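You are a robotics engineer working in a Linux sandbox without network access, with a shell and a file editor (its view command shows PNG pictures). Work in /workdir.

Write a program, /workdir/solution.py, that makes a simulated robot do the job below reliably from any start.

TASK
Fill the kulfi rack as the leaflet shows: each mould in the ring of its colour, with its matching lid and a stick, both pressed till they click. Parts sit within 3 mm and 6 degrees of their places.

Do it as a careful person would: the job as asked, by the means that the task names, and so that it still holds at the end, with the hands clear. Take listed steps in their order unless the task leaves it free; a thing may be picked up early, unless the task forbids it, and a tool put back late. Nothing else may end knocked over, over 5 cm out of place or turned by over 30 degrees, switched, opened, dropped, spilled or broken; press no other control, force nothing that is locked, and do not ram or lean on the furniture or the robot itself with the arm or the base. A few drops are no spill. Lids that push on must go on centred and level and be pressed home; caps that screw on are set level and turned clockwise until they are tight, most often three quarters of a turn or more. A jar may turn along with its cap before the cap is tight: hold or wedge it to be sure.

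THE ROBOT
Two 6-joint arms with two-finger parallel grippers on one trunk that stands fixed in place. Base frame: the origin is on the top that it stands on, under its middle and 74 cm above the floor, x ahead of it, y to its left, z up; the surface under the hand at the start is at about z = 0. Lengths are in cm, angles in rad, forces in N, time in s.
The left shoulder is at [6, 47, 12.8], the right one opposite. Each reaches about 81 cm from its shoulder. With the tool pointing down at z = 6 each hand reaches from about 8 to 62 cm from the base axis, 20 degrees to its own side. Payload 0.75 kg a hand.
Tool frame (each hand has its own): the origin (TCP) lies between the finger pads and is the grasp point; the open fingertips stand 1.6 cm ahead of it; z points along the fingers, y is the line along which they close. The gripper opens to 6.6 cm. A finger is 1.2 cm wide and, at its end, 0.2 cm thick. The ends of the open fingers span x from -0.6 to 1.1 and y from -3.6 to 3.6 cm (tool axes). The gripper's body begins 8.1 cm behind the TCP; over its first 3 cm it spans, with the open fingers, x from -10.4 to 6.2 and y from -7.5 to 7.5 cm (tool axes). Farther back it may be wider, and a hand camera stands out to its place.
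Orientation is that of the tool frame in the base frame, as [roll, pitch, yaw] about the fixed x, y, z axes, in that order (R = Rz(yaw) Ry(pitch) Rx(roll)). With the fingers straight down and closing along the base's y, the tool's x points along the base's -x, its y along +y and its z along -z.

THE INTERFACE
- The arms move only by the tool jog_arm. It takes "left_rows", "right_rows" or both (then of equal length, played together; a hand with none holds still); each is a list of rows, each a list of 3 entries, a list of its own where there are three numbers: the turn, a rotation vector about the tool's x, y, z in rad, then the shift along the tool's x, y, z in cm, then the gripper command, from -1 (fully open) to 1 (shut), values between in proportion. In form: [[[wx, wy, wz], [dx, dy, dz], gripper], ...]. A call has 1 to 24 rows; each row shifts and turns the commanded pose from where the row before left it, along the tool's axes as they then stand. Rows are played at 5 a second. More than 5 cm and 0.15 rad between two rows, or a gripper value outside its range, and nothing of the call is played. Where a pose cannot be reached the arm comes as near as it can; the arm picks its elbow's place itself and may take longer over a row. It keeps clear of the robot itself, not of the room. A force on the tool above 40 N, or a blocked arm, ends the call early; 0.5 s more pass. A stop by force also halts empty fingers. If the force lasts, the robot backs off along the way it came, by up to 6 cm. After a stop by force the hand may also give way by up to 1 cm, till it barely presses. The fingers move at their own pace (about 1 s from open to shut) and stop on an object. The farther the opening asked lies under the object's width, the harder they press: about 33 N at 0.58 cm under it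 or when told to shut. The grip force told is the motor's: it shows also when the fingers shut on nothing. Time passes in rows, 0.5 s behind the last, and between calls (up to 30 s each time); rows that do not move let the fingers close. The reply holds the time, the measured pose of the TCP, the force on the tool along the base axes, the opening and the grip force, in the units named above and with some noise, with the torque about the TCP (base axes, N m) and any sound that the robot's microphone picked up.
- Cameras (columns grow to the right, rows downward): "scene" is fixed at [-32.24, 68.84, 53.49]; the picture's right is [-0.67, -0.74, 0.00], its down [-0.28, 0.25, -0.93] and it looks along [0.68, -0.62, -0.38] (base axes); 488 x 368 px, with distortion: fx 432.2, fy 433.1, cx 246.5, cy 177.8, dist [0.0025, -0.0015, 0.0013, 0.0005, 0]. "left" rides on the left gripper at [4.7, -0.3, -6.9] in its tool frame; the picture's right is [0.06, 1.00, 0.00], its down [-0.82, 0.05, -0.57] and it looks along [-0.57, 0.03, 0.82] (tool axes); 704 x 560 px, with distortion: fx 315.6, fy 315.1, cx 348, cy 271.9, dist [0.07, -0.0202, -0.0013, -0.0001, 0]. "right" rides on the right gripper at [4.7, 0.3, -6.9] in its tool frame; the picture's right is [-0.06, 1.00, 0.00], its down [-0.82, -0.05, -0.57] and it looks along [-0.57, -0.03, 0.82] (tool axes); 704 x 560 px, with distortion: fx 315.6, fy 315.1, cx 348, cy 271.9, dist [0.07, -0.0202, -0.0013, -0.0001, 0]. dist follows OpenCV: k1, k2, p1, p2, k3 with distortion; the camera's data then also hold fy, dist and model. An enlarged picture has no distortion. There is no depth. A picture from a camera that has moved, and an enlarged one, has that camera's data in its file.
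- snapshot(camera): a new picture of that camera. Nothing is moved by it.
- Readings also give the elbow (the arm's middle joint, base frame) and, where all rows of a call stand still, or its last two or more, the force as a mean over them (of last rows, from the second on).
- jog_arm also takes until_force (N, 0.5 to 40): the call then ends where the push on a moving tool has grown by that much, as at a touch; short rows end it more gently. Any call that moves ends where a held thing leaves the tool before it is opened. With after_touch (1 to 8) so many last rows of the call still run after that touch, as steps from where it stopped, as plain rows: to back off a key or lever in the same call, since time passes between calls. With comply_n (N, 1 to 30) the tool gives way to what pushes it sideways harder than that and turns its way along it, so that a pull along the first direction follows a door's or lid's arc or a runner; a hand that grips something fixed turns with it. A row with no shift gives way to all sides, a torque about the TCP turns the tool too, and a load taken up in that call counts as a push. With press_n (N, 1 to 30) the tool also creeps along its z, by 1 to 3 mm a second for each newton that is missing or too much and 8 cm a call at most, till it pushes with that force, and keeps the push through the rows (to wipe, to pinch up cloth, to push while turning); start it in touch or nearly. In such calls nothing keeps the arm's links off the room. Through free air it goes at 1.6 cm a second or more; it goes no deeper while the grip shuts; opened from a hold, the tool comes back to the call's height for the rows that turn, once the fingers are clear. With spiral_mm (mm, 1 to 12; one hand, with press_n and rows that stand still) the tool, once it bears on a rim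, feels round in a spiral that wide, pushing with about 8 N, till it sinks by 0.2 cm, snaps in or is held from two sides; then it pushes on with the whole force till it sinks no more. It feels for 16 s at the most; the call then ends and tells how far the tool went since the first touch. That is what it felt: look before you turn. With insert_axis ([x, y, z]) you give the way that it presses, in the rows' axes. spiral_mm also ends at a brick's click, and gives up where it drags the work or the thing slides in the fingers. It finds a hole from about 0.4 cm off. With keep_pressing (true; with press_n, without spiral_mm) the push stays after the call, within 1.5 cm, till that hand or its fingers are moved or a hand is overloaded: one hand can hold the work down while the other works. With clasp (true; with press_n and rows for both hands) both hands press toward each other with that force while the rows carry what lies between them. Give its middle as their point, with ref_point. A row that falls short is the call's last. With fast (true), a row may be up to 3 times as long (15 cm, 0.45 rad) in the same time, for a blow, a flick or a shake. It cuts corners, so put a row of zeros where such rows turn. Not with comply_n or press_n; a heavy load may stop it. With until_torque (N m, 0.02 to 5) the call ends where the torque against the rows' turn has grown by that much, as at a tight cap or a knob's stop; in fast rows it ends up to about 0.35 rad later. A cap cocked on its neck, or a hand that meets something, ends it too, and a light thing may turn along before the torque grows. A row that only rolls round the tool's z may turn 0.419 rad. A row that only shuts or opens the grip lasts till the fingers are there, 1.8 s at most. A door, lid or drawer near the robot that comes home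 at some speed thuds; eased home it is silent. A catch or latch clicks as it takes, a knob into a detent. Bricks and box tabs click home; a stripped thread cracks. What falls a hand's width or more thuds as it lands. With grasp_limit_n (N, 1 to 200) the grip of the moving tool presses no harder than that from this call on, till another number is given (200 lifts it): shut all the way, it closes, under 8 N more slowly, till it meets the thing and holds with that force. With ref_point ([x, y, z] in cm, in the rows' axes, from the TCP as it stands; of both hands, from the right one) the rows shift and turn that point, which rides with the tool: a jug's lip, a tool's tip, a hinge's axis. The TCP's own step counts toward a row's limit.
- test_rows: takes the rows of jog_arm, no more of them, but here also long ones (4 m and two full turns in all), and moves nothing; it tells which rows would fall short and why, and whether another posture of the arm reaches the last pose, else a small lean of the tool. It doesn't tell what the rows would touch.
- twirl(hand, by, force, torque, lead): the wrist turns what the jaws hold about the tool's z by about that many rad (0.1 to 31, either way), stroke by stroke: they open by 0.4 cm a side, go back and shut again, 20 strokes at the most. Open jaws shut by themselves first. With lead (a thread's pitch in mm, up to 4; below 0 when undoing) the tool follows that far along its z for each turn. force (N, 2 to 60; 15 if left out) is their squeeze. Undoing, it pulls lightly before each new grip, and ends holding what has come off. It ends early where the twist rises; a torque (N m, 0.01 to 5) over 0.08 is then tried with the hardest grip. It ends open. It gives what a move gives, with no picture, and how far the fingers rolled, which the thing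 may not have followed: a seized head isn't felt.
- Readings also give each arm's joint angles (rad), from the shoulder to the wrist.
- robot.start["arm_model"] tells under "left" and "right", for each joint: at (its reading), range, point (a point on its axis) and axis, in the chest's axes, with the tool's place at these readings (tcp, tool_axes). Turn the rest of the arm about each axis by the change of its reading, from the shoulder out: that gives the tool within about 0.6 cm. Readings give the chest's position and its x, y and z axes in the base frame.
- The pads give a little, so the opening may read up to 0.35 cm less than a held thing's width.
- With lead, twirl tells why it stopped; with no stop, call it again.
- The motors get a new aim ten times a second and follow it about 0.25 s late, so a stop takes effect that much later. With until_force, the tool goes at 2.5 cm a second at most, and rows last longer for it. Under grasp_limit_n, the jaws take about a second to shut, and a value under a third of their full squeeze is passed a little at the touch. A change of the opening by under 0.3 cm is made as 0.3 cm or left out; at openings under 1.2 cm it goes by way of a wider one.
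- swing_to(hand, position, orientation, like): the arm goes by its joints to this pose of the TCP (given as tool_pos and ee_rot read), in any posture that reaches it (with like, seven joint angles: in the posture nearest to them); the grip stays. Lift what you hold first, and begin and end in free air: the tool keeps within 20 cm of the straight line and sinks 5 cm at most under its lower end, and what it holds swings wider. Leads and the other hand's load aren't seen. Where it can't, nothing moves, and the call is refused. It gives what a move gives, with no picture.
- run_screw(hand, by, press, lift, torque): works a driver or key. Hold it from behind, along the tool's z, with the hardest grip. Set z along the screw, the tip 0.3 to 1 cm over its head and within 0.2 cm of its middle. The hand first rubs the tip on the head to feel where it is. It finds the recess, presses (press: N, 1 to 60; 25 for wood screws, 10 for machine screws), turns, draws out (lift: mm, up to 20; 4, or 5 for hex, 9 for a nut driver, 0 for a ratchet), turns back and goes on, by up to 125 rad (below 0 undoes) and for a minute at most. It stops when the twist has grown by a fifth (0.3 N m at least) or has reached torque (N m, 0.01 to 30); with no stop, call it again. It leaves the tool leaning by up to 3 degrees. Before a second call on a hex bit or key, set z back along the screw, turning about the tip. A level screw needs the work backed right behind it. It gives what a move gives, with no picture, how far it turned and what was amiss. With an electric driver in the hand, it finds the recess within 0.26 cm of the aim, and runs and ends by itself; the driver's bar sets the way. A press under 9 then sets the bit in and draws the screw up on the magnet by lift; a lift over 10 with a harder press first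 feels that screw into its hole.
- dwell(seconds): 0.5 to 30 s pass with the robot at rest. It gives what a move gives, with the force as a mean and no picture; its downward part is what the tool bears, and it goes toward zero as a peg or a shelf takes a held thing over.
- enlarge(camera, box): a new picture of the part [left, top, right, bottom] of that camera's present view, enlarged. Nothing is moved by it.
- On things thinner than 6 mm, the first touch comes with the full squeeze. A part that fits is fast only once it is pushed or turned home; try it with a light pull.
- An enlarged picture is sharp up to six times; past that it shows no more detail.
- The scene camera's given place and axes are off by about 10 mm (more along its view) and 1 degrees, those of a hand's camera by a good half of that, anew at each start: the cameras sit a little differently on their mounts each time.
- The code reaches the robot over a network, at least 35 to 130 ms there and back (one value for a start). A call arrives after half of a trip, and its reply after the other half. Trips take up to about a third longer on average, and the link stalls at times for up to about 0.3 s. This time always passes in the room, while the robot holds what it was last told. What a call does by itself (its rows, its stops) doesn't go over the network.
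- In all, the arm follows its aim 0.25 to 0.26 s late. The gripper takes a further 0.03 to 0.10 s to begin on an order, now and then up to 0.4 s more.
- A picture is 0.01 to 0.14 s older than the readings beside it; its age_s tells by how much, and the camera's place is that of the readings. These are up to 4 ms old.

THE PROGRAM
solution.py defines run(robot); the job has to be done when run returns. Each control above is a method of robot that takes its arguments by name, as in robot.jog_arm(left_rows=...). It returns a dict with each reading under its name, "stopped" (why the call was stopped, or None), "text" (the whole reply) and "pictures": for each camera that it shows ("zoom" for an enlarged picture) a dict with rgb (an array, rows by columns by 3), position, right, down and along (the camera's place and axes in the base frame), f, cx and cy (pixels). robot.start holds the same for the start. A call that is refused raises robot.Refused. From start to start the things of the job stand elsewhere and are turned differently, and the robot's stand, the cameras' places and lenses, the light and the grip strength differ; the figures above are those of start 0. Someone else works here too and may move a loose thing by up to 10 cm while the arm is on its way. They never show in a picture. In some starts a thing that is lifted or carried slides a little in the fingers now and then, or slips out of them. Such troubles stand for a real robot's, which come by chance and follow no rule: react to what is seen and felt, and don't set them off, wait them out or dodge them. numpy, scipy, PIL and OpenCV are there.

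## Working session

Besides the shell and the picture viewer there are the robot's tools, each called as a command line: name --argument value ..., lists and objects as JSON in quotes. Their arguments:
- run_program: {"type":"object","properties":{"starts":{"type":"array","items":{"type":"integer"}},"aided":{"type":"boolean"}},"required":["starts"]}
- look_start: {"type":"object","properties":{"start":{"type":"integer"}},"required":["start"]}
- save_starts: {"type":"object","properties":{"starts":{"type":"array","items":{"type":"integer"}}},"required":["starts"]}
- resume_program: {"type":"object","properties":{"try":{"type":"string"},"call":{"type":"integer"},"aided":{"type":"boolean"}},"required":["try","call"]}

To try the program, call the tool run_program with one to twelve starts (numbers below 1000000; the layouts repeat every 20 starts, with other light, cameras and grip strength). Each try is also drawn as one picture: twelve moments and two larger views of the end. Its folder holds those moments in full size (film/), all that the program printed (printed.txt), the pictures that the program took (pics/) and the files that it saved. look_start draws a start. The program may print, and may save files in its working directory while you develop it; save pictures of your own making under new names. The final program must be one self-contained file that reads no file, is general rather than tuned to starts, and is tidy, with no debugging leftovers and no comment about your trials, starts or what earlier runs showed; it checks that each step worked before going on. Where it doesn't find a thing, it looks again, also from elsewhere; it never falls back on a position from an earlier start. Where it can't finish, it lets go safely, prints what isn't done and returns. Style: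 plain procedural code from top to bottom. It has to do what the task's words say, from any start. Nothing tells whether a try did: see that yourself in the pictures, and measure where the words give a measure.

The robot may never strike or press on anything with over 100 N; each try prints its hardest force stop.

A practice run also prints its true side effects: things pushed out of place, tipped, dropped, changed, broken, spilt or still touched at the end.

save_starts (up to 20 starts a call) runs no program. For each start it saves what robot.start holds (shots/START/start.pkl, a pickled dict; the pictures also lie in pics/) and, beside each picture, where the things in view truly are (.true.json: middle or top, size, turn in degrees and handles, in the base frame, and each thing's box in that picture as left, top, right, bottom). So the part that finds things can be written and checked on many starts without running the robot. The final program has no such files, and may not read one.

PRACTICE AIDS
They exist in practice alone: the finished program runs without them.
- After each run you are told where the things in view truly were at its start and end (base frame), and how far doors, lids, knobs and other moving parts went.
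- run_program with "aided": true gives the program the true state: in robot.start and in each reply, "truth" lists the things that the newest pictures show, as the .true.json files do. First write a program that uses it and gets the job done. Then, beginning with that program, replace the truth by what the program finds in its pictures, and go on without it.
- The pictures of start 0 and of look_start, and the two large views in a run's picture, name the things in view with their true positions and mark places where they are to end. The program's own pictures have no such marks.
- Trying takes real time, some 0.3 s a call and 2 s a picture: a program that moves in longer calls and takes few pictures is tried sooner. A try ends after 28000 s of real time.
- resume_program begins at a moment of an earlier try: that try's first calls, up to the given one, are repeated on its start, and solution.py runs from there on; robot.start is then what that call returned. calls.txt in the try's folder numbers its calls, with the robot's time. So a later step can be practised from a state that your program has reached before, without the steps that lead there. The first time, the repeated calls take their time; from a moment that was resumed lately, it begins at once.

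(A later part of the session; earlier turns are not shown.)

run_program --starts '[104,105,106,107,113,115,116,111]' --aided true

```text
start 104: the program ran to its end; ended at 812 s after 795 calls; force stops 0; side effects: none; picture: runs/022_start104/film.png
truly, at the start (base frame, cm): kulfi rack middle [37.8, 5.7, 2.8], turned 84.0 degrees; pink kulfi mould middle [26.4, 25.0, 5.3], turned -88.0 degrees; yellow kulfi mould middle [39.0, 36.0, 5.3], turned -88.0 degrees; green kulfi mould middle [43.4, 25.6, 5.3], turned -88.0 degrees; orange kulfi mould middle [34.9, 25.3, 5.3], turned -88.0 degrees; blue kulfi mould middle [30.0, 35.6, 5.3], turned -88.0 degrees; pink mould lid middle [37.6, -22.4, 1.2], turned -92.0 degrees; kulfi stick middle [23.3, -28.9, 4.9], turned -92.0 degrees; yellow mould lid middle [24.5, -15.6, 1.2], turned -92.0 degrees; kulfi stick middle [28.1, -29.0, 4.9], turned -92.0 degrees; green mould lid middle [28.6, -22.1, 1.2], turned -92.0 degrees; kulfi stick middle [32.9, -29.2, 4.9], turned -92.0 degrees; orange mould lid middle [42.1, -16.2, 1.2], turned -92.0 degrees; kulfi stick middle [37.6, -29.3, 4.9], turned -92.0 degrees; blue mould lid middle [33.3, -15.9, 1.2], turned -92.0 degrees; kulfi stick middle [42.4, -29.5, 4.9], turned -92.0 degrees
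truly, at the end (base frame, cm): kulfi rack middle [37.8, 5.7, 2.8], turned 84.0 degrees; pink kulfi mould middle [33.8, -1.6, 5.8], turned -99.0 degrees; green kulfi mould middle [35.2, 13.5, 5.8], turned -106.0 degrees; orange kulfi mould middle [40.7, 1.6, 5.8], turned -101.0 degrees; blue kulfi mould middle [41.5, 9.1, 5.8], turned -109.0 degrees; pink mould lid middle [33.8, -1.6, 10.5], turned -108.0 degrees; kulfi stick middle [35.2, 13.5, 11.2], turned -58.0 degrees; yellow mould lid middle [34.6, 6.1, 10.5], turned -107.0 degrees; kulfi stick middle [41.5, 9.1, 11.2], turned -94.0 degrees; green mould lid middle [35.2, 13.5, 10.5], turned 16.0 degrees; kulfi stick middle [34.6, 6.1, 11.2], turned -72.0 degrees; orange mould lid middle [40.7, 1.6, 10.5], turned -77.0 degrees; kulfi stick middle [40.7, 1.6, 11.2], turned -63.0 degrees; blue mould lid middle [41.5, 9.1, 10.5], turned -33.0 degrees; teal t-shirt middle [36.1, -50.2, 3.2], its own corners (two of the hem, then the upper outer ends) [[36.5, -58.1, 0.1], [35.7, -50.9, 0.1], [45.9, -45.3, 0.1], [28.4, -55.7, 0.1]], the middle of its top edge [38.3, -41.8, 0.5], 20% lying open; steel mould tray middle [34.7, 30.8, 0.7], turned -88.0 degrees
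637 RESULT set in stick orange seat True held True False
734 RESULT press stick pink True False
The rack is filled, and all lids and sticks have clicked.
cpu 51 calls 795

start 105: the program ran to its end; ended at 531 s after 456 calls; force stops 0; side effects: none; picture: runs/022_start105/film.png
truly, at the start (base frame, cm): kulfi rack middle [36.4, 8.3, 2.8], turned 101.0 degrees; pink kulfi mould middle [23.9, 29.6, 5.3], turned -89.0 degrees; yellow kulfi mould middle [36.7, 40.3, 5.3], turned -89.0 degrees; green kulfi mould middle [40.9, 29.9, 5.3], turned -89.0 degrees; orange kulfi mould middle [32.4, 29.8, 5.3], turned -89.0 degrees; blue kulfi mould middle [27.7, 40.2, 5.3], turned -89.0 degrees; pink mould lid middle [38.8, -17.7, 1.2], turned -91.0 degrees; yellow mould lid middle [25.7, -11.0, 1.2], turned -91.0 degrees; kulfi stick middle [29.4, -24.4, 4.9], turned -91.0 degrees; green mould lid middle [29.8, -17.5, 1.2], turned -91.0 degrees; kulfi stick middle [34.2, -24.5, 4.9], turned -91.0 degrees; orange mould lid middle [43.3, -11.4, 1.2], turned -91.0 degrees; kulfi stick middle [39.0, -24.6, 4.9], turned -91.0 degrees; blue mould lid middle [34.5, -11.2, 1.2], turned -91.0 degrees; kulfi stick middle [43.8, -24.7, 4.9], turned -91.0 degrees; steel lid tray middle [34.3, -18.0, 2.5], turned -91.0 degrees
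truly, at the end (base frame, cm): kulfi rack middle [36.4, 8.3, 2.8], turned 101.0 degrees; pink kulfi mould middle [34.5, 0.1, 5.8], turned -103.0 degrees; green kulfi mould middle [31.8, 15.2, 5.8], turned -114.0 degrees; blue kulfi mould middle [38.9, 12.6, 5.8], turned -121.0 degrees; pink mould lid middle [38.8, -17.8, 1.2], turned -91.0 degrees; kulfi stick middle [24.6, -24.4, 4.9], turned -91.0 degrees; yellow mould lid middle [25.7, -11.1, 1.2], turned -91.0 degrees; kulfi stick middle [29.4, -24.5, 4.9], turned -91.0 degrees; green mould lid middle [29.8, -17.6, 1.2], turned -91.0 degrees; kulfi stick middle [34.2, -24.6, 4.9], turned -91.0 degrees; blue mould lid middle [38.7, 13.4, 10.9], turned -41.0 degrees; teal t-shirt middle [36.1, -45.2, 3.2], its own corners (two of the hem, then the upper outer ends) [[36.5, -53.1, 0.1], [35.7, -45.9, 0.1], [45.9, -40.3, 0.1], [28.4, -50.7, 0.1]], the middle of its top edge [38.3, -36.8, 0.5], 20% lying open; steel mould tray middle [32.3, 35.3, 0.7], turned -89.0 degrees; steel lid tray middle [34.3, -18.1, 2.5], turned -91.0 degrees
234 RESULT put in lid blue False
312 RESULT put in lid blue False
Stopped: no lid for the blue ring was found.
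Not done: pink ring: no lid; yellow ring: no lid; green ring: no lid; orange ring: no lid; blue ring: no lid; pink ring: no stick; yellow ring: no stick; green ring: no stick; orange ring: no stick; blue ring: no stick
cpu 92 calls 456

start 106: the program ran to its end; ended at 792 s after 727 calls; force stops 0; side effects: none; picture: runs/022_start106/film.png
truly, at the start (base frame, cm): kulfi rack middle [26.5, 11.1, 2.8], turned 161.0 degrees; pink kulfi mould middle [25.5, 29.7, 5.3], turned -88.0 degrees; yellow kulfi mould middle [38.1, 40.7, 5.3], turned -88.0 degrees; green kulfi mould middle [42.4, 30.3, 5.3], turned -88.0 degrees; orange kulfi mould middle [33.9, 30.0, 5.3], turned -88.0 degrees; blue kulfi mould middle [29.1, 40.4, 5.3], turned -88.0 degrees; pink mould lid middle [38.2, -15.7, 1.2], turned -91.0 degrees; kulfi stick middle [23.9, -22.3, 4.9], turned -91.0 degrees; yellow mould lid middle [25.0, -9.0, 1.2], turned -91.0 degrees; kulfi stick middle [28.7, -22.4, 4.9], turned -91.0 degrees; green mould lid middle [29.2, -15.5, 1.2], turned -91.0 degrees; kulfi stick middle [33.5, -22.5, 4.9], turned -91.0 degrees; orange mould lid middle [42.6, -9.4, 1.2], turned -91.0 degrees; kulfi stick middle [38.3, -22.6, 4.9], turned -91.0 degrees; blue mould lid middle [33.8, -9.2, 1.2], turned -91.0 degrees; kulfi stick middle [43.1, -22.7, 4.9], turned -91.0 degrees
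truly, at the end (base frame, cm): kulfi rack middle [26.5, 11.1, 2.8], turned 161.0 degrees; pink kulfi mould middle [32.4, 5.5, 5.8], turned -104.0 degrees; yellow kulfi mould middle [25.3, 8.0, 5.8], turned -140.0 degrees; green kulfi mould middle [18.2, 10.4, 5.8], turned -135.0 degrees; orange kulfi mould middle [31.1, 12.9, 5.8], turned -111.0 degrees; blue kulfi mould middle [24.0, 15.5, 5.8], turned -133.0 degrees; pink mould lid middle [32.4, 5.5, 10.5], turned 46.0 degrees; kulfi stick middle [24.0, 15.5, 11.2], turned -111.0 degrees; yellow mould lid middle [25.3, 8.0, 10.5], turned -95.0 degrees; kulfi stick middle [31.1, 12.9, 11.2], turned -79.0 degrees; green mould lid middle [18.2, 10.4, 10.5], turned 63.0 degrees; kulfi stick middle [18.2, 10.4, 11.2], turned -56.0 degrees; orange mould lid middle [31.1, 12.9, 10.5], turned -50.0 degrees; kulfi stick middle [32.4, 5.5, 11.2], turned -66.0 degrees; blue mould lid middle [24.0, 15.5, 10.5], turned -70.0 degrees; kulfi stick middle [25.3, 8.0, 11.2], turned -57.0 degrees
The rack is filled, and all lids and sticks have clicked.
cpu 44 calls 727

start 107: the program ran to its end; ended at 807 s after 803 calls; force stops 0; side effects: none; picture: runs/022_start107/film.png
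truly, at the start (base frame, cm): kulfi rack middle [26.2, 11.7, 2.8], turned -82.0 degrees; pink kulfi mould middle [24.5, 31.0, 5.3], turned -90.0 degrees; yellow kulfi mould middle [37.5, 41.5, 5.3], turned -90.0 degrees; green kulfi mould middle [41.5, 31.0, 5.3], turned -90.0 degrees; orange kulfi mould middle [33.0, 31.0, 5.3], turned -90.0 degrees; blue kulfi mould middle [28.5, 41.5, 5.3], turned -90.0 degrees; pink mould lid middle [38.5, -15.2, 1.2], turned -95.0 degrees; kulfi stick middle [23.8, -20.9, 4.9], turned -95.0 degrees; yellow mould lid middle [25.7, -7.7, 1.2], turned -95.0 degrees; kulfi stick middle [28.6, -21.3, 4.9], turned -95.0 degrees; green mould lid middle [29.5, -14.4, 1.2], turned -95.0 degrees; kulfi stick middle [33.4, -21.7, 4.9], turned -95.0 degrees; orange mould lid middle [43.3, -9.1, 1.2], turned -95.0 degrees; kulfi stick middle [38.2, -22.1, 4.9], turned -95.0 degrees; blue mould lid middle [34.5, -8.4, 1.2], turned -95.0 degrees; kulfi stick middle [43.0, -22.5, 4.9], turned -95.0 degrees
truly, at the end (base frame, cm): kulfi rack middle [26.2, 11.7, 2.8], turned -82.0 degrees; pink kulfi mould middle [28.3, 19.6, 5.8], turned -99.0 degrees; yellow kulfi mould middle [29.6, 12.2, 5.8], turned -135.0 degrees; green kulfi mould middle [30.6, 4.6, 5.8], turned -126.0 degrees; orange kulfi mould middle [22.4, 15.0, 5.8], turned -120.0 degrees; blue kulfi mould middle [23.4, 7.4, 5.8], turned -142.0 degrees; pink mould lid middle [28.3, 19.6, 10.5], turned 132.0 degrees; kulfi stick middle [28.3, 19.6, 11.2], turned -76.0 degrees; yellow mould lid middle [29.6, 12.2, 10.5], turned -63.0 degrees; kulfi stick middle [22.4, 15.0, 11.2], turned -56.0 degrees; green mould lid middle [30.6, 4.6, 10.5], turned 57.0 degrees; kulfi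 stick middle [29.6, 12.2, 11.2], turned -64.0 degrees; orange mould lid middle [22.4, 15.0, 10.5], turned -22.0 degrees; kulfi stick middle [30.6, 4.6, 11.2], turned -73.0 degrees; blue mould lid middle [23.4, 7.4, 10.5], turned -74.0 degrees; kulfi stick middle [23.4, 7.4, 11.2], turned -70.0 degrees
749 RESULT press stick yellow True False
The rack is filled, and all lids and sticks have clicked.
cpu 43 calls 803

start 113: the program ran to its end; ended at 683 s after 692 calls; force stops 0; side effects: none; picture: runs/022_start113/film.png
truly, at the start (base frame, cm): kulfi rack middle [28.5, 9.1, 2.8], turned -30.0 degrees; pink kulfi mould middle [23.5, 32.1, 5.3], turned -99.0 degrees; yellow kulfi mould middle [38.0, 40.4, 5.3], turned -99.0 degrees; green kulfi mould middle [40.3, 29.4, 5.3], turned -99.0 degrees; orange kulfi mould middle [31.9, 30.7, 5.3], turned -99.0 degrees; blue kulfi mould middle [29.1, 41.8, 5.3], turned -99.0 degrees; pink mould lid middle [38.3, -15.5, 1.2], turned -87.0 degrees; kulfi stick middle [24.6, -23.2, 4.9], turned -87.0 degrees; yellow mould lid middle [24.6, -9.9, 1.2], turned -87.0 degrees; kulfi stick middle [29.4, -22.9, 4.9], turned -87.0 degrees; green mould lid middle [29.3, -16.0, 1.2], turned -87.0 degrees; kulfi stick middle [34.2, -22.7, 4.9], turned -87.0 degrees; orange mould lid middle [42.2, -8.9, 1.2], turned -87.0 degrees; kulfi stick middle [39.0, -22.4, 4.9], turned -87.0 degrees; blue mould lid middle [33.4, -9.4, 1.2], turned -87.0 degrees; kulfi stick middle [43.8, -22.1, 4.9], turned -87.0 degrees
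truly, at the end (base frame, cm): kulfi rack middle [28.5, 9.1, 2.8], turned -30.0 degrees; pink kulfi mould middle [23.6, 15.8, 5.8], turned -119.0 degrees; yellow kulfi mould middle [30.1, 12.0, 5.8], turned -140.0 degrees; green kulfi mould middle [36.7, 8.1, 5.8], turned -121.0 degrees; orange kulfi mould middle [23.5, 8.2, 5.8], turned -131.0 degrees; blue kulfi mould middle [30.0, 4.3, 5.8], turned -143.0 degrees; pink mould lid middle [23.6, 15.8, 10.5], turned 33.0 degrees; kulfi stick middle [23.6, 15.8, 11.2], turned -88.0 degrees; yellow mould lid middle [30.1, 12.0, 10.5], turned -94.0 degrees; kulfi stick middle [30.1, 12.0, 11.2], turned -71.0 degrees; green mould lid middle [36.7, 8.1, 10.5], turned 63.0 degrees; orange mould lid middle [23.5, 8.2, 10.5], turned -61.0 degrees; kulfi stick middle [23.5, 8.2, 11.2], turned -51.0 degrees; blue mould lid middle [30.0, 4.3, 10.5], turned -86.0 degrees; kulfi stick middle [30.0, 4.3, 11.2], turned -45.0 degrees; teal t-shirt middle [36.1, -45.2, 3.2], its own corners (two of the hem, then the upper outer ends) [[36.5, -53.1, 0.1], [35.7, -45.9, 0.1], [45.9, -40.3, 0.1], [28.4, -50.7, 0.1]], the middle of its top edge [38.3, -36.8, 0.5], 20% lying open
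The rack is filled, and all lids and sticks have clicked.
cpu 39 calls 692

start 115: the program ran to its end; ended at 741 s after 719 calls; force stops 0; side effects: none; picture: runs/022_start115/film.png
truly, at the start (base frame, cm): kulfi rack middle [33.2, 8.1, 2.8], turned 150.0 degrees; pink kulfi mould middle [25.5, 30.9, 5.3], turned -96.0 degrees; yellow kulfi mould middle [39.5, 40.0, 5.3], turned -96.0 degrees; green kulfi mould middle [42.5, 29.2, 5.3], turned -96.0 degrees; orange kulfi mould middle [34.0, 30.0, 5.3], turned -96.0 degrees; blue kulfi mould middle [30.5, 40.9, 5.3], turned -96.0 degrees; pink mould lid middle [37.5, -18.1, 1.2], turned -90.0 degrees; kulfi stick middle [23.4, -25.0, 4.9], turned -90.0 degrees; yellow mould lid middle [24.2, -11.7, 1.2], turned -90.0 degrees; kulfi stick middle [28.2, -25.0, 4.9], turned -90.0 degrees; green mould lid middle [28.5, -18.1, 1.2], turned -90.0 degrees; kulfi stick middle [33.0, -25.0, 4.9], turned -90.0 degrees; orange mould lid middle [41.8, -11.7, 1.2], turned -90.0 degrees; kulfi stick middle [37.8, -25.0, 4.9], turned -90.0 degrees; blue mould lid middle [33.0, -11.7, 1.2], turned -90.0 degrees; kulfi stick middle [42.6, -25.0, 4.9], turned -90.0 degrees
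truly, at the end (base frame, cm): kulfi rack middle [33.2, 8.1, 2.8], turned 150.0 degrees; pink kulfi mould middle [38.1, 1.3, 5.8], turned -113.0 degrees; yellow kulfi mould middle [31.5, 5.1, 5.8], turned -143.0 degrees; green kulfi mould middle [25.0, 9.0, 5.8], turned -134.0 degrees; orange kulfi mould middle [38.1, 9.1, 5.8], turned -115.0 degrees; blue kulfi mould middle [31.4, 12.8, 5.8], turned -138.0 degrees; pink mould lid middle [38.1, 1.3, 10.5], turned 56.0 degrees; kulfi stick middle [31.4, 12.8, 11.2], turned -95.0 degrees; yellow mould lid middle [31.5, 5.1, 10.5], turned -87.0 degrees; kulfi stick middle [38.1, 9.1, 11.2], turned -109.0 degrees; green mould lid middle [25.0, 9.0, 10.5], turned 60.0 degrees; kulfi stick middle [25.0, 9.0, 11.2], turned -62.0 degrees; orange mould lid middle [38.1, 9.1, 10.5], turned -52.0 degrees; blue mould lid middle [31.4, 12.8, 10.5], turned -98.0 degrees; kulfi stick middle [31.5, 5.1, 11.2], turned -54.0 degrees; teal t-shirt middle [36.1, -45.2, 3.2], its own corners (two of the hem, then the upper outer ends) [[36.5, -53.1, 0.1], [35.7, -45.9, 0.1], [45.9, -40.3, 0.1], [28.4, -50.7, 0.1]], the middle of its top edge [38.3, -36.8, 0.5], 20% lying open
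The rack is filled, and all lids and sticks have clicked.
cpu 46 calls 719

start 116: the program ran to its end; ended at 768 s after 770 calls; force stops 0; side effects: none; picture: runs/022_start116/film.png
truly, at the start (base frame, cm): kulfi rack middle [30.5, 9.8, 2.8], turned 115.0 degrees; pink kulfi mould middle [24.5, 31.0, 5.3], turned -90.0 degrees; yellow kulfi mould middle [37.5, 41.5, 5.3], turned -90.0 degrees; green kulfi mould middle [41.5, 31.0, 5.3], turned -90.0 degrees; orange kulfi mould middle [33.0, 31.0, 5.3], turned -90.0 degrees; blue kulfi mould middle [28.5, 41.5, 5.3], turned -90.0 degrees; pink mould lid middle [37.0, -17.7, 1.2], turned -90.0 degrees; kulfi stick middle [22.9, -24.6, 4.9], turned -90.0 degrees; yellow mould lid middle [23.6, -11.3, 1.2], turned -90.0 degrees; kulfi stick middle [27.7, -24.6, 4.9], turned -90.0 degrees; green mould lid middle [28.0, -17.7, 1.2], turned -90.0 degrees; kulfi stick middle [32.5, -24.6, 4.9], turned -90.0 degrees; orange mould lid middle [41.2, -11.2, 1.2], turned -90.0 degrees; kulfi stick middle [37.3, -24.6, 4.9], turned -90.0 degrees; blue mould lid middle [32.4, -11.3, 1.2], turned -90.0 degrees; kulfi stick middle [42.1, -24.5, 4.9], turned -90.0 degrees
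truly, at the end (base frame, cm): kulfi rack middle [30.5, 9.7, 2.8], turned 115.0 degrees; pink kulfi mould middle [30.7, 1.4, 5.8], turned -108.0 degrees; yellow kulfi mould middle [27.5, 8.4, 5.8], turned -137.0 degrees; green kulfi mould middle [24.3, 15.3, 5.8], turned -124.0 degrees; orange kulfi mould middle [35.0, 7.7, 5.8], turned -110.0 degrees; blue kulfi mould middle [31.9, 14.7, 5.8], turned -126.0 degrees; pink mould lid middle [30.7, 1.4, 10.5], turned 61.0 degrees; kulfi stick middle [31.9, 14.7, 11.2], turned -80.0 degrees; yellow mould lid middle [27.5, 8.4, 10.5], turned -100.0 degrees; kulfi stick middle [24.3, 15.3, 11.2], turned -76.0 degrees; green mould lid middle [24.3, 15.3, 10.5], turned 52.0 degrees; kulfi stick middle [35.0, 7.7, 11.2], turned -70.0 degrees; orange mould lid middle [35.0, 7.7, 10.5], turned -51.0 degrees; kulfi stick middle [27.5, 8.4, 11.2], turned -57.0 degrees; blue mould lid middle [31.9, 14.7, 10.5], turned -35.0 degrees; kulfi stick middle [30.7, 1.4, 11.2], turned -50.0 degrees
The rack is filled, and all lids and sticks have clicked.
cpu 51 calls 770

start 111: the program ran to its end; ended at 740 s after 701 calls; force stops 0; side effects: none; picture: runs/022_start111/film.png
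truly, at the start (base frame, cm): kulfi rack middle [29.4, 9.5, 2.8], turned 140.0 degrees; pink kulfi mould middle [24.5, 31.0, 5.3], turned -90.0 degrees; yellow kulfi mould middle [37.5, 41.5, 5.3], turned -90.0 degrees; green kulfi mould middle [41.5, 31.0, 5.3], turned -90.0 degrees; orange kulfi mould middle [33.0, 31.0, 5.3], turned -90.0 degrees; blue kulfi mould middle [28.5, 41.5, 5.3], turned -90.0 degrees; pink mould lid middle [39.3, -16.4, 1.2], turned -86.0 degrees; kulfi stick middle [25.6, -24.2, 4.9], turned -86.0 degrees; yellow mould lid middle [25.6, -10.9, 1.2], turned -86.0 degrees; kulfi stick middle [30.4, -23.9, 4.9], turned -86.0 degrees; green mould lid middle [30.3, -17.0, 1.2], turned -86.0 degrees; kulfi stick middle [35.2, -23.6, 4.9], turned -86.0 degrees; orange mould lid middle [43.1, -9.8, 1.2], turned -86.0 degrees; kulfi stick middle [40.0, -23.3, 4.9], turned -86.0 degrees; blue mould lid middle [34.4, -10.3, 1.2], turned -86.0 degrees; kulfi stick middle [44.8, -23.0, 4.9], turned -86.0 degrees
truly, at the end (base frame, cm): kulfi rack middle [29.4, 9.5, 2.8], turned 140.0 degrees; pink kulfi mould middle [33.1, 2.1, 5.8], turned -107.0 degrees; yellow kulfi mould middle [27.3, 6.9, 5.8], turned -141.0 degrees; green kulfi mould middle [21.4, 11.8, 5.8], turned -132.0 degrees; orange kulfi mould middle [34.4, 9.7, 5.8], turned -112.0 degrees; blue kulfi mould middle [28.6, 14.5, 5.8], turned -130.0 degrees; pink mould lid middle [33.1, 2.1, 10.5], turned 52.0 degrees; kulfi stick middle [28.6, 14.5, 11.2], turned -70.0 degrees; yellow mould lid middle [27.3, 6.9, 10.5], turned -77.0 degrees; kulfi stick middle [34.4, 9.7, 11.2], turned -71.0 degrees; green mould lid middle [21.4, 11.8, 10.5], turned 59.0 degrees; kulfi stick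 middle [21.4, 11.8, 11.2], turned -43.0 degrees; orange mould lid middle [34.4, 9.7, 10.5], turned -46.0 degrees; kulfi stick middle [27.3, 6.9, 11.2], turned -52.0 degrees; blue mould lid middle [28.6, 14.5, 10.5], turned -106.0 degrees; kulfi stick middle [33.1, 2.1, 11.2], turned -55.0 degrees
The rack is filled, and all lids and sticks have clicked.
cpu 44 calls 701
```

```bash
cd /workdir; ls; ls src tmp | head -100; wc -l src/*.py; ls runs 2>/dev/null | tail -20
```

```text
pics
runs
shots
solution.py
src
start0
tmp
src:
a_head.py
b_arm.py
c_see.py
c_spot.py
d_plan.py
e_survey.py
f_steps.py
z_dev.py

tmp:
a.png
b.png
b1.py
b2.py
b3.py
b4.py
b5.py
b6.py
b7.py
build.py
c.png
c.py
crop.py
dbg.py
fing.py
geo.py
hands.png
hold
k.py
kin.py
lag.py
lag2.py
mkstick.py
n.py
o1.txt
o2.txt
prof.py
r1.py
r2.py
r3.py
r4.py
r5.py
r6.py
r7.py
r8.py
rack.py
s.py
scenes0.png
scenes1.png
shape.py
sm.py
sp.pkl
src_v1
src_v2
src_v3
st.py
t1.py
t10.py
t11.py
t12.py
t13.py
t14.py
t15.py
t16.py
t17.py
t18.py
t19.py
t2.py
t20.py
t21.py
t22.py
t23.py
t3.py
t30.py
t31.py
t32.py
t33.py
t4.py
t5.py
t6.py
t7.py
t8.py
t9.py
v.py
vis.py
  107 src/a_head.py
  171 src/b_arm.py
  360 src/c_see.py
   79 src/c_spot.py
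  156 src/d_plan.py
  122 src/e_survey.py
  329 src/f_steps.py
   57 src/z_dev.py
 1381 total
019_start116
019_start119
020_start102
020_start108
020_start110
020_start119
021_start101
021_start103
021_start108
021_start112
021_start114
021_start117
022_start104
022_start105
022_start106
022_start107
022_start111
022_start113
022_start115
022_start116
```

```bash
cd /workdir; cat src/a_head.py src/b_arm.py
```

```text
"""Fill the kulfi rack: moulds into their rings, then lids, then sticks.

Lengths are in cm and angles in rad. A pose is a pair (position, rotation matrix) in the base frame.
"""
import cv2
import numpy as np
from scipy.spatial.transform import Rotation

UP = np.array([0.0, 0.0, 1.0])
EYE = np.eye(3)

# Hue and its tolerance, in degrees.
HUES = {"pink": (335, 22), "yellow": (46, 10), "green": (120, 35), "orange": (20, 10), "blue": (215, 16)}

# The rack: ring centres on its top plate, and the leaflet's two groups of moulds.
RINGS = {"pink": (-7.6, 3.3), "yellow": (0.0, 3.3), "green": (7.6, 3.3), "orange": (-3.8, -3.3), "blue": (3.8, -3.3)}
MOULD_STEPS = (("green", "yellow", "pink"), ("blue", "orange"))
RACK_TOP, RING_OUTER, RING_INNER = 5.6, 2.89, 2.09
SEAT, BLOCK_TOP, TRAY_FLOOR, SAFE_HEIGHT = 10.55, 5.0, 0.5, 20.0

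# Convex sections of the parts as (height, radius), from a mould's rim, a lid's lower edge, a stick's flange.
MOULD = ((-9.7, 1.35), (-1.25, 2.25), (-0.1, 2.25), (0.0, 2.165))
BORE, FILLING, LID_DEPTH = 2.047, -0.59, 0.85
LID = ((0.0, 2.6), (1.13, 2.6), (1.27, 2.53), (1.62, 0.8))
COLLAR = (0.49, 0.8)
FLANGE = ((0.0, 0.85), (0.25, 0.85), (0.55, 0.6))
HANDLE = ((0.55, 0.6), (3.87, 0.65), (4.3, 0.5))
SHAFT = ((-4.5, 0.14), (-4.07, 0.3), (0.0, 0.3))
BODIES = {"mould": (MOULD,), "lid": (LID,), "stick": (SHAFT, FLANGE)}

# For each kind of part: its level in the rack; its height where it waits, when carried and when at home; its radius and its top;
# where it is gripped, along the fingers and up the part; its width there and how far the fingers open for it;
# the places (back, up) over its seat that it is brought to after each look; the heights by which it is then lowered;
# and the height below which it must have come to be let go.
PARTS = {
    "mould": {"level": 1, "rest": 10.1, "carry": 23.3, "seat": SEAT, "radius": 2.25, "top": 0.0,
              "pad": 0.6, "grip": -0.6, "width": 4.5, "open": 6.6,
              "stations": ((0, 12.5), (0, 6.8), (0, 3.0), (0, 1.0)), "descent": (0.4, 0.0, -0.2), "sunk": 0.7},
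    "lid": {"level": 2, "rest": 0.4, "carry": 14.5, "seat": SEAT - LID_DEPTH, "radius": 2.6, "top": 1.9,
            "pad": 1.2, "grip": 0.85, "width": 5.2, "open": 6.6,
            "stations": ((3, 4.0), (0, 2.8), (0, 1.8)), "descent": (1.3, 0.9, 0.5, 0.1, -0.2), "sunk": 0.45},
    "stick": {"level": 3, "rest": 5.0, "carry": 21.0, "seat": SEAT - LID_DEPTH + LID[-1][0], "radius": 0.85, "top": 4.5,
              "pad": 0.9, "grip": 1.8, "width": 1.2, "open": 3.6,
              "stations": ((3, 6.0), (0, 5.6), (0, 5.3)), "descent": (4.8, 4.3, 3.7, 2.8, 1.8, 0.9, 0.4), "sunk": 1.5},
}

# The middle of the fingertips in the tool's axes, and each joint's stiffness in N cm per rad.
FINGERTIP = np.array([0.37, 0.0, 1.63])
STIFFNESS = np.array([60, 240, 250, 12, 70, 10]) * 100.0
JOINTS = [0, 1, 3, 4, 5, 6]
HAND_LENGTH, WRIST_REACH = 20.0, 58.5
# With more lean than this, the hand's camera loses sight of what lies under the fingers.
MOST_LEAN = np.radians(39)


def turn(vector):
    return Rotation.from_rotvec(vector).as_matrix()


def turn_vector(rot):
    return Rotation.from_matrix(rot).as_rotvec()


def unit(vector):
    return vector / np.linalg.norm(vector, axis=-1, keepdims=True)


def levelling(axis):
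    """The least rotation that brings an axis upright."""
    cross = np.cross(axis, UP)
    return turn(cross / max(np.linalg.norm(cross), 1e-9) * np.arctan2(np.linalg.norm(cross), axis[2]))


def lean_of(rot):
    return np.arccos(np.clip(rot[2, 2], -1, 1))


def attitude(heading, lean):
    """The tool pointing down, leaning forward along a heading, its closing line level."""
    return turn(UP * heading) @ turn([0, -lean, 0]) @ np.diag([-1.0, 1.0, -1.0])


def along(heading):
    return np.array([np.cos(heading), np.sin(heading), 0.0])


def at_height(place, height):
    return np.array([place[0], place[1], height], float)


def raised(pose, height):
    return pose[0] + UP * height, pose[1]


def held_pose(tool, hold):
    """A held thing's pose, from the tool's pose and the thing's pose in the tool's axes."""
    return tool[0] + tool[1] @ hold[0], tool[1] @ hold[1]


def hold_of(tool, thing):
    return tool[1].T @ (thing[0] - tool[0]), tool[1].T @ thing[1]


def circle(height, radius, count=48):
    angle = np.arange(count) * 2 * np.pi / count
    return np.c_[radius * np.cos(angle), radius * np.sin(angle), np.full(count, height)]


# ---------------------------------------------------------------- arms

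def make_arm(robot, side):
    """All that is known of one arm: its chain, its last aim and the corrections found by looking."""
    start = robot.start
    model, chest = start["arm_model"][side], np.array(start["chest position"])
    arm = {"robot": robot, "side": side, "zero": np.array(model["at"])[JOINTS],
           "points": np.array(model["point"])[JOINTS] + chest, "axes": unit(np.array(model["axis"])[JOINTS]),
           "range": np.array(model["range"])[JOINTS],
           "home": (np.array(model["tcp"]) + chest, turn(turn_vector(np.array(model["tool_axes"]).T))),
           "skew": EYE, "offset": np.zeros(3), "play": np.zeros(6), "opening": 6.6, "clicks": 0,
           "parked": False, "aim_known": False, "load": None}
    take_readings(arm, start)
    arm["aim"] = arm["read"]
    arm["mount_given"] = arm["mount"] = hold_of(arm["read"], camera_pose(start["pictures"][side]))
    return arm


def take_readings(arm, reply):
    side = arm["side"]
    arm["read"] = (np.array(reply[side + "_tool_pos"]), Rotation.from_euler("xyz", reply[side + "_ee_rot"]).as_matrix())
    arm["angles"] = list(reply[side + "_joint angles"])
    arm["joints"] = inverse(arm, *arm["read"], np.array(arm["angles"])[JOINTS])
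    arm["width"] = reply[side + "_gripper_width"]
    arm["force"] = np.array(reply[side + "_force"])
    arm["clicks"] += "snap" in str(reply.get("heard"))


def fix_aim(arm):
    """Command outright the pose that the arm is thought to aim at, since all rows count from the commanded pose."""
    robot, (pos, rot) = arm["robot"], arm["aim"]
    try:
        take_readings(arm, robot.swing_to(hand=arm["side"], position=pos.tolist(), like=arm["angles"],
                                          orientation=Rotation.from_matrix(rot).as_euler("xyz").tolist()))
        arm["aim_known"] = True
    except robot.Refused:
        arm["aim_known"] = False


def forward(arm, joints):
    """The tool's pose and the Jacobian at these joint angles."""
    rot, shift, axes, points = EYE, np.zeros(3), [], []
    for axis, point, step in zip(arm["axes"], arm["points"], turn(arm["axes"] * (joints - arm["zero"])[:, None])):
        axes.append(rot @ axis)
        points.append(rot @ point + shift)
        shift, rot = shift + rot @ (point - step @ point), rot @ step
    pos = rot @ arm["home"][0] + shift
    return pos, rot @ arm["home"][1], np.vstack([np.cross(axes, pos - np.array(points)).T, np.transpose(axes)])


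def inverse(arm, pos, rot, joints):
    """The joint angles for a pose, found from nearby ones."""
    weight = np.array([1, 1, 1, 20, 20, 20.0])
    for _ in range(25):
        at, facing, jacobian = forward(arm, joints)
        error = np.r_[pos - at, turn_vector(rot @ facing.T)] * weight
        if np.abs(error).max() < 0.002:
            break
        jacobian = jacobian * weight[:, None]
        step = np.linalg.solve(jacobian.T @ jacobian + 0.2 * np.eye(6), jacobian.T @ error)
        joints = joints + step / max(1.0, np.abs(step).max() / 0.4)
    return joints


def bearing(arm, place):
    """The heading and the level distance from an arm's shoulder to a place."""
    way = place[:2] - arm["points"][1][:2]
    return np.arctan2(way[1], way[0]), np.linalg.norm(way)


def dead_band(arm):
    """Half the play that friction leaves each joint; the shoulder's grows with the reach."""
    return np.array([3.0, 0.28 * bearing(arm, arm["read"][0])[1] - 2, 8.0, 3.0, 4.5, 3.0]) * 1e-3


def tool_pose(arm):
    """Where the tool truly is, as far as the pictures have shown."""
    return arm["read"][0] + arm["offset"], arm["skew"] @ arm["read"][1]


def joint_lag(arm):
    return inverse(arm, *arm["aim"], arm["joints"]) - arm["joints"]


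def play_rows(arm, aims, pace=3.0):
    """Lead the commanded pose in straight lines through the given poses; tells whether the arm was stopped."""
    side, rows, (pos, rot) = arm["side"], [], arm["aim"]
    command = float(np.clip(1 - arm["opening"] / 3.3, -1, 1))
    for next_pos, next_rot in aims:
        spin, shift = turn_vector(rot.T @ next_rot), next_pos - pos
        count = int(max(1, np.ceil(np.linalg.norm(shift) / pace), np.ceil(np.linalg.norm(spin) / 0.12)))
        for _ in range(count):
            rows.append([(spin / count).tolist(), (rot.T @ shift / count).tolist(), command])
            rot = rot @ turn(spin / count)
        pos = next_pos
    lag = joint_lag(arm)
    for first in range(0, len(rows), 24):
        reply = arm["robot"].jog_arm(**{side + "_rows": rows[first:first + 24]})
        take_readings(arm, reply)
        if reply["stopped"]:
            pos, rot = arm["read"]
            break
        if any("out of reach" in key for key in reply):
            (pos, rot, _), arm["aim_known"] = forward(arm, arm["joints"] + lag), False
            break
    arm["aim"], arm["parked"] = (pos, rot), False
    arm["play"] = np.clip(arm["play"] + joint_lag(arm) - lag, -dead_band(arm), dead_band(arm))
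    return bool(reply["stopped"])


def sag(arm, place):
    return bearing(arm, place)[1] ** 2 / 2500


def travel(arm, *poses, pace=3.0):
    """Go through true poses in free air, allowing for the arm's sag but not for the last millimetres."""
    stopped = play_rows(arm, [(pos - arm["offset"] + UP * sag(arm, pos), arm["skew"].T @ rot) for pos, rot in poses], pace)
    if not arm["aim_known"]:
        fix_aim(arm)
    return stopped


def step_to(arm, pos, rot, pace=1.0):
    """A short move to a true pose, with each joint led across its dead band; tells whether the tool met something.

    The shoulder sticks and jumps, so it is not turned back for a trifle: the other joints keep the tool over its place.
    """
    band, (at, facing) = dead_band(arm), arm["read"]
    pos, rot = pos - arm["offset"], arm["skew"].T @ rot
    change = inverse(arm, pos, rot, arm["joints"]) - arm["joints"]
    if change[1] * arm["play"][1] < 0 and abs(change[1]) < 0.5 * band[1]:
        jacobian = forward(arm, arm["joints"])[2] * np.array([1, 1, 0.3, 8, 8, 8])[:, None]
        change = np.insert(np.linalg.lstsq(np.delete(jacobian, 1, 1), jacobian @ change, rcond=None)[0], 1, 0)
        pos, rot, _ = forward(arm, arm["joints"] + change)
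    lead = forward(arm, arm["joints"] + change)[2] @ ((band * np.sign(change) - arm["play"]) * np.clip(np.abs(change) / 0.002 - 0.3, 0, 1))
    lag = np.clip(arm["aim"][0] - at, [-0.7, -0.7, -0.4], [0.7, 0.7, 2 * sag(arm, at) + 0.6])
    stopped = play_rows(arm, [(pos + lag + lead[:3], turn(lead[3:]) @ rot @ facing.T @ arm["aim"][1])], pace)
    return stopped or arm["force"][2] > 11


def settle(arm, pos, rot, within=0.08, tries=5):
    """Step to a true pose till the readings agree with it; the height may be off by more, the farther the arm reaches."""
    for _ in range(tries):
        touched = step_to(arm, pos, rot)
        at, facing = tool_pose(arm)
        level = abs(at[2] - pos[2]) < within + sag(arm, pos) / 5
        if touched or (level and np.linalg.norm((at - pos)[:2]) < within and np.linalg.norm(turn_vector(facing.T @ rot)) < 0.02):
            break


def set_fingers(arm, opening):
    arm["opening"] = opening
    play_rows(arm, [arm["aim"]] * 2)


def press_home(arm):
    """Push straight down, harder step by step, till a click is heard; then ease off. Tells whether it clicked.

    Each joint is commanded as far beyond its place as its share of the push will bend it, so the tool does not skid.
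    """
    (anchor, rot), lag, aside, clicks = arm["read"], joint_lag(arm), np.zeros(3), arm["clicks"]
    for push in (4, 4, *range(8, 57, 4)):
        joints = inverse(arm, np.array([*anchor[:2], arm["read"][0][2]]), rot, arm["joints"])
        aside += 0.8 * (anchor - arm["read"][0]) * [1, 1, 0]
        pos, facing, _ = forward(arm, joints + lag - forward(arm, joints)[2][2] * push / STIFFNESS)
        stopped = play_rows(arm, [(pos + aside, facing)])
        if stopped or arm["clicks"] > clicks or arm["force"][2] > 34 or anchor[2] - arm["read"][0][2] > 2.0:
            break
    play_rows(arm, [forward(arm, joints + lag)[:2]])
    return arm["clicks"] > clicks
```

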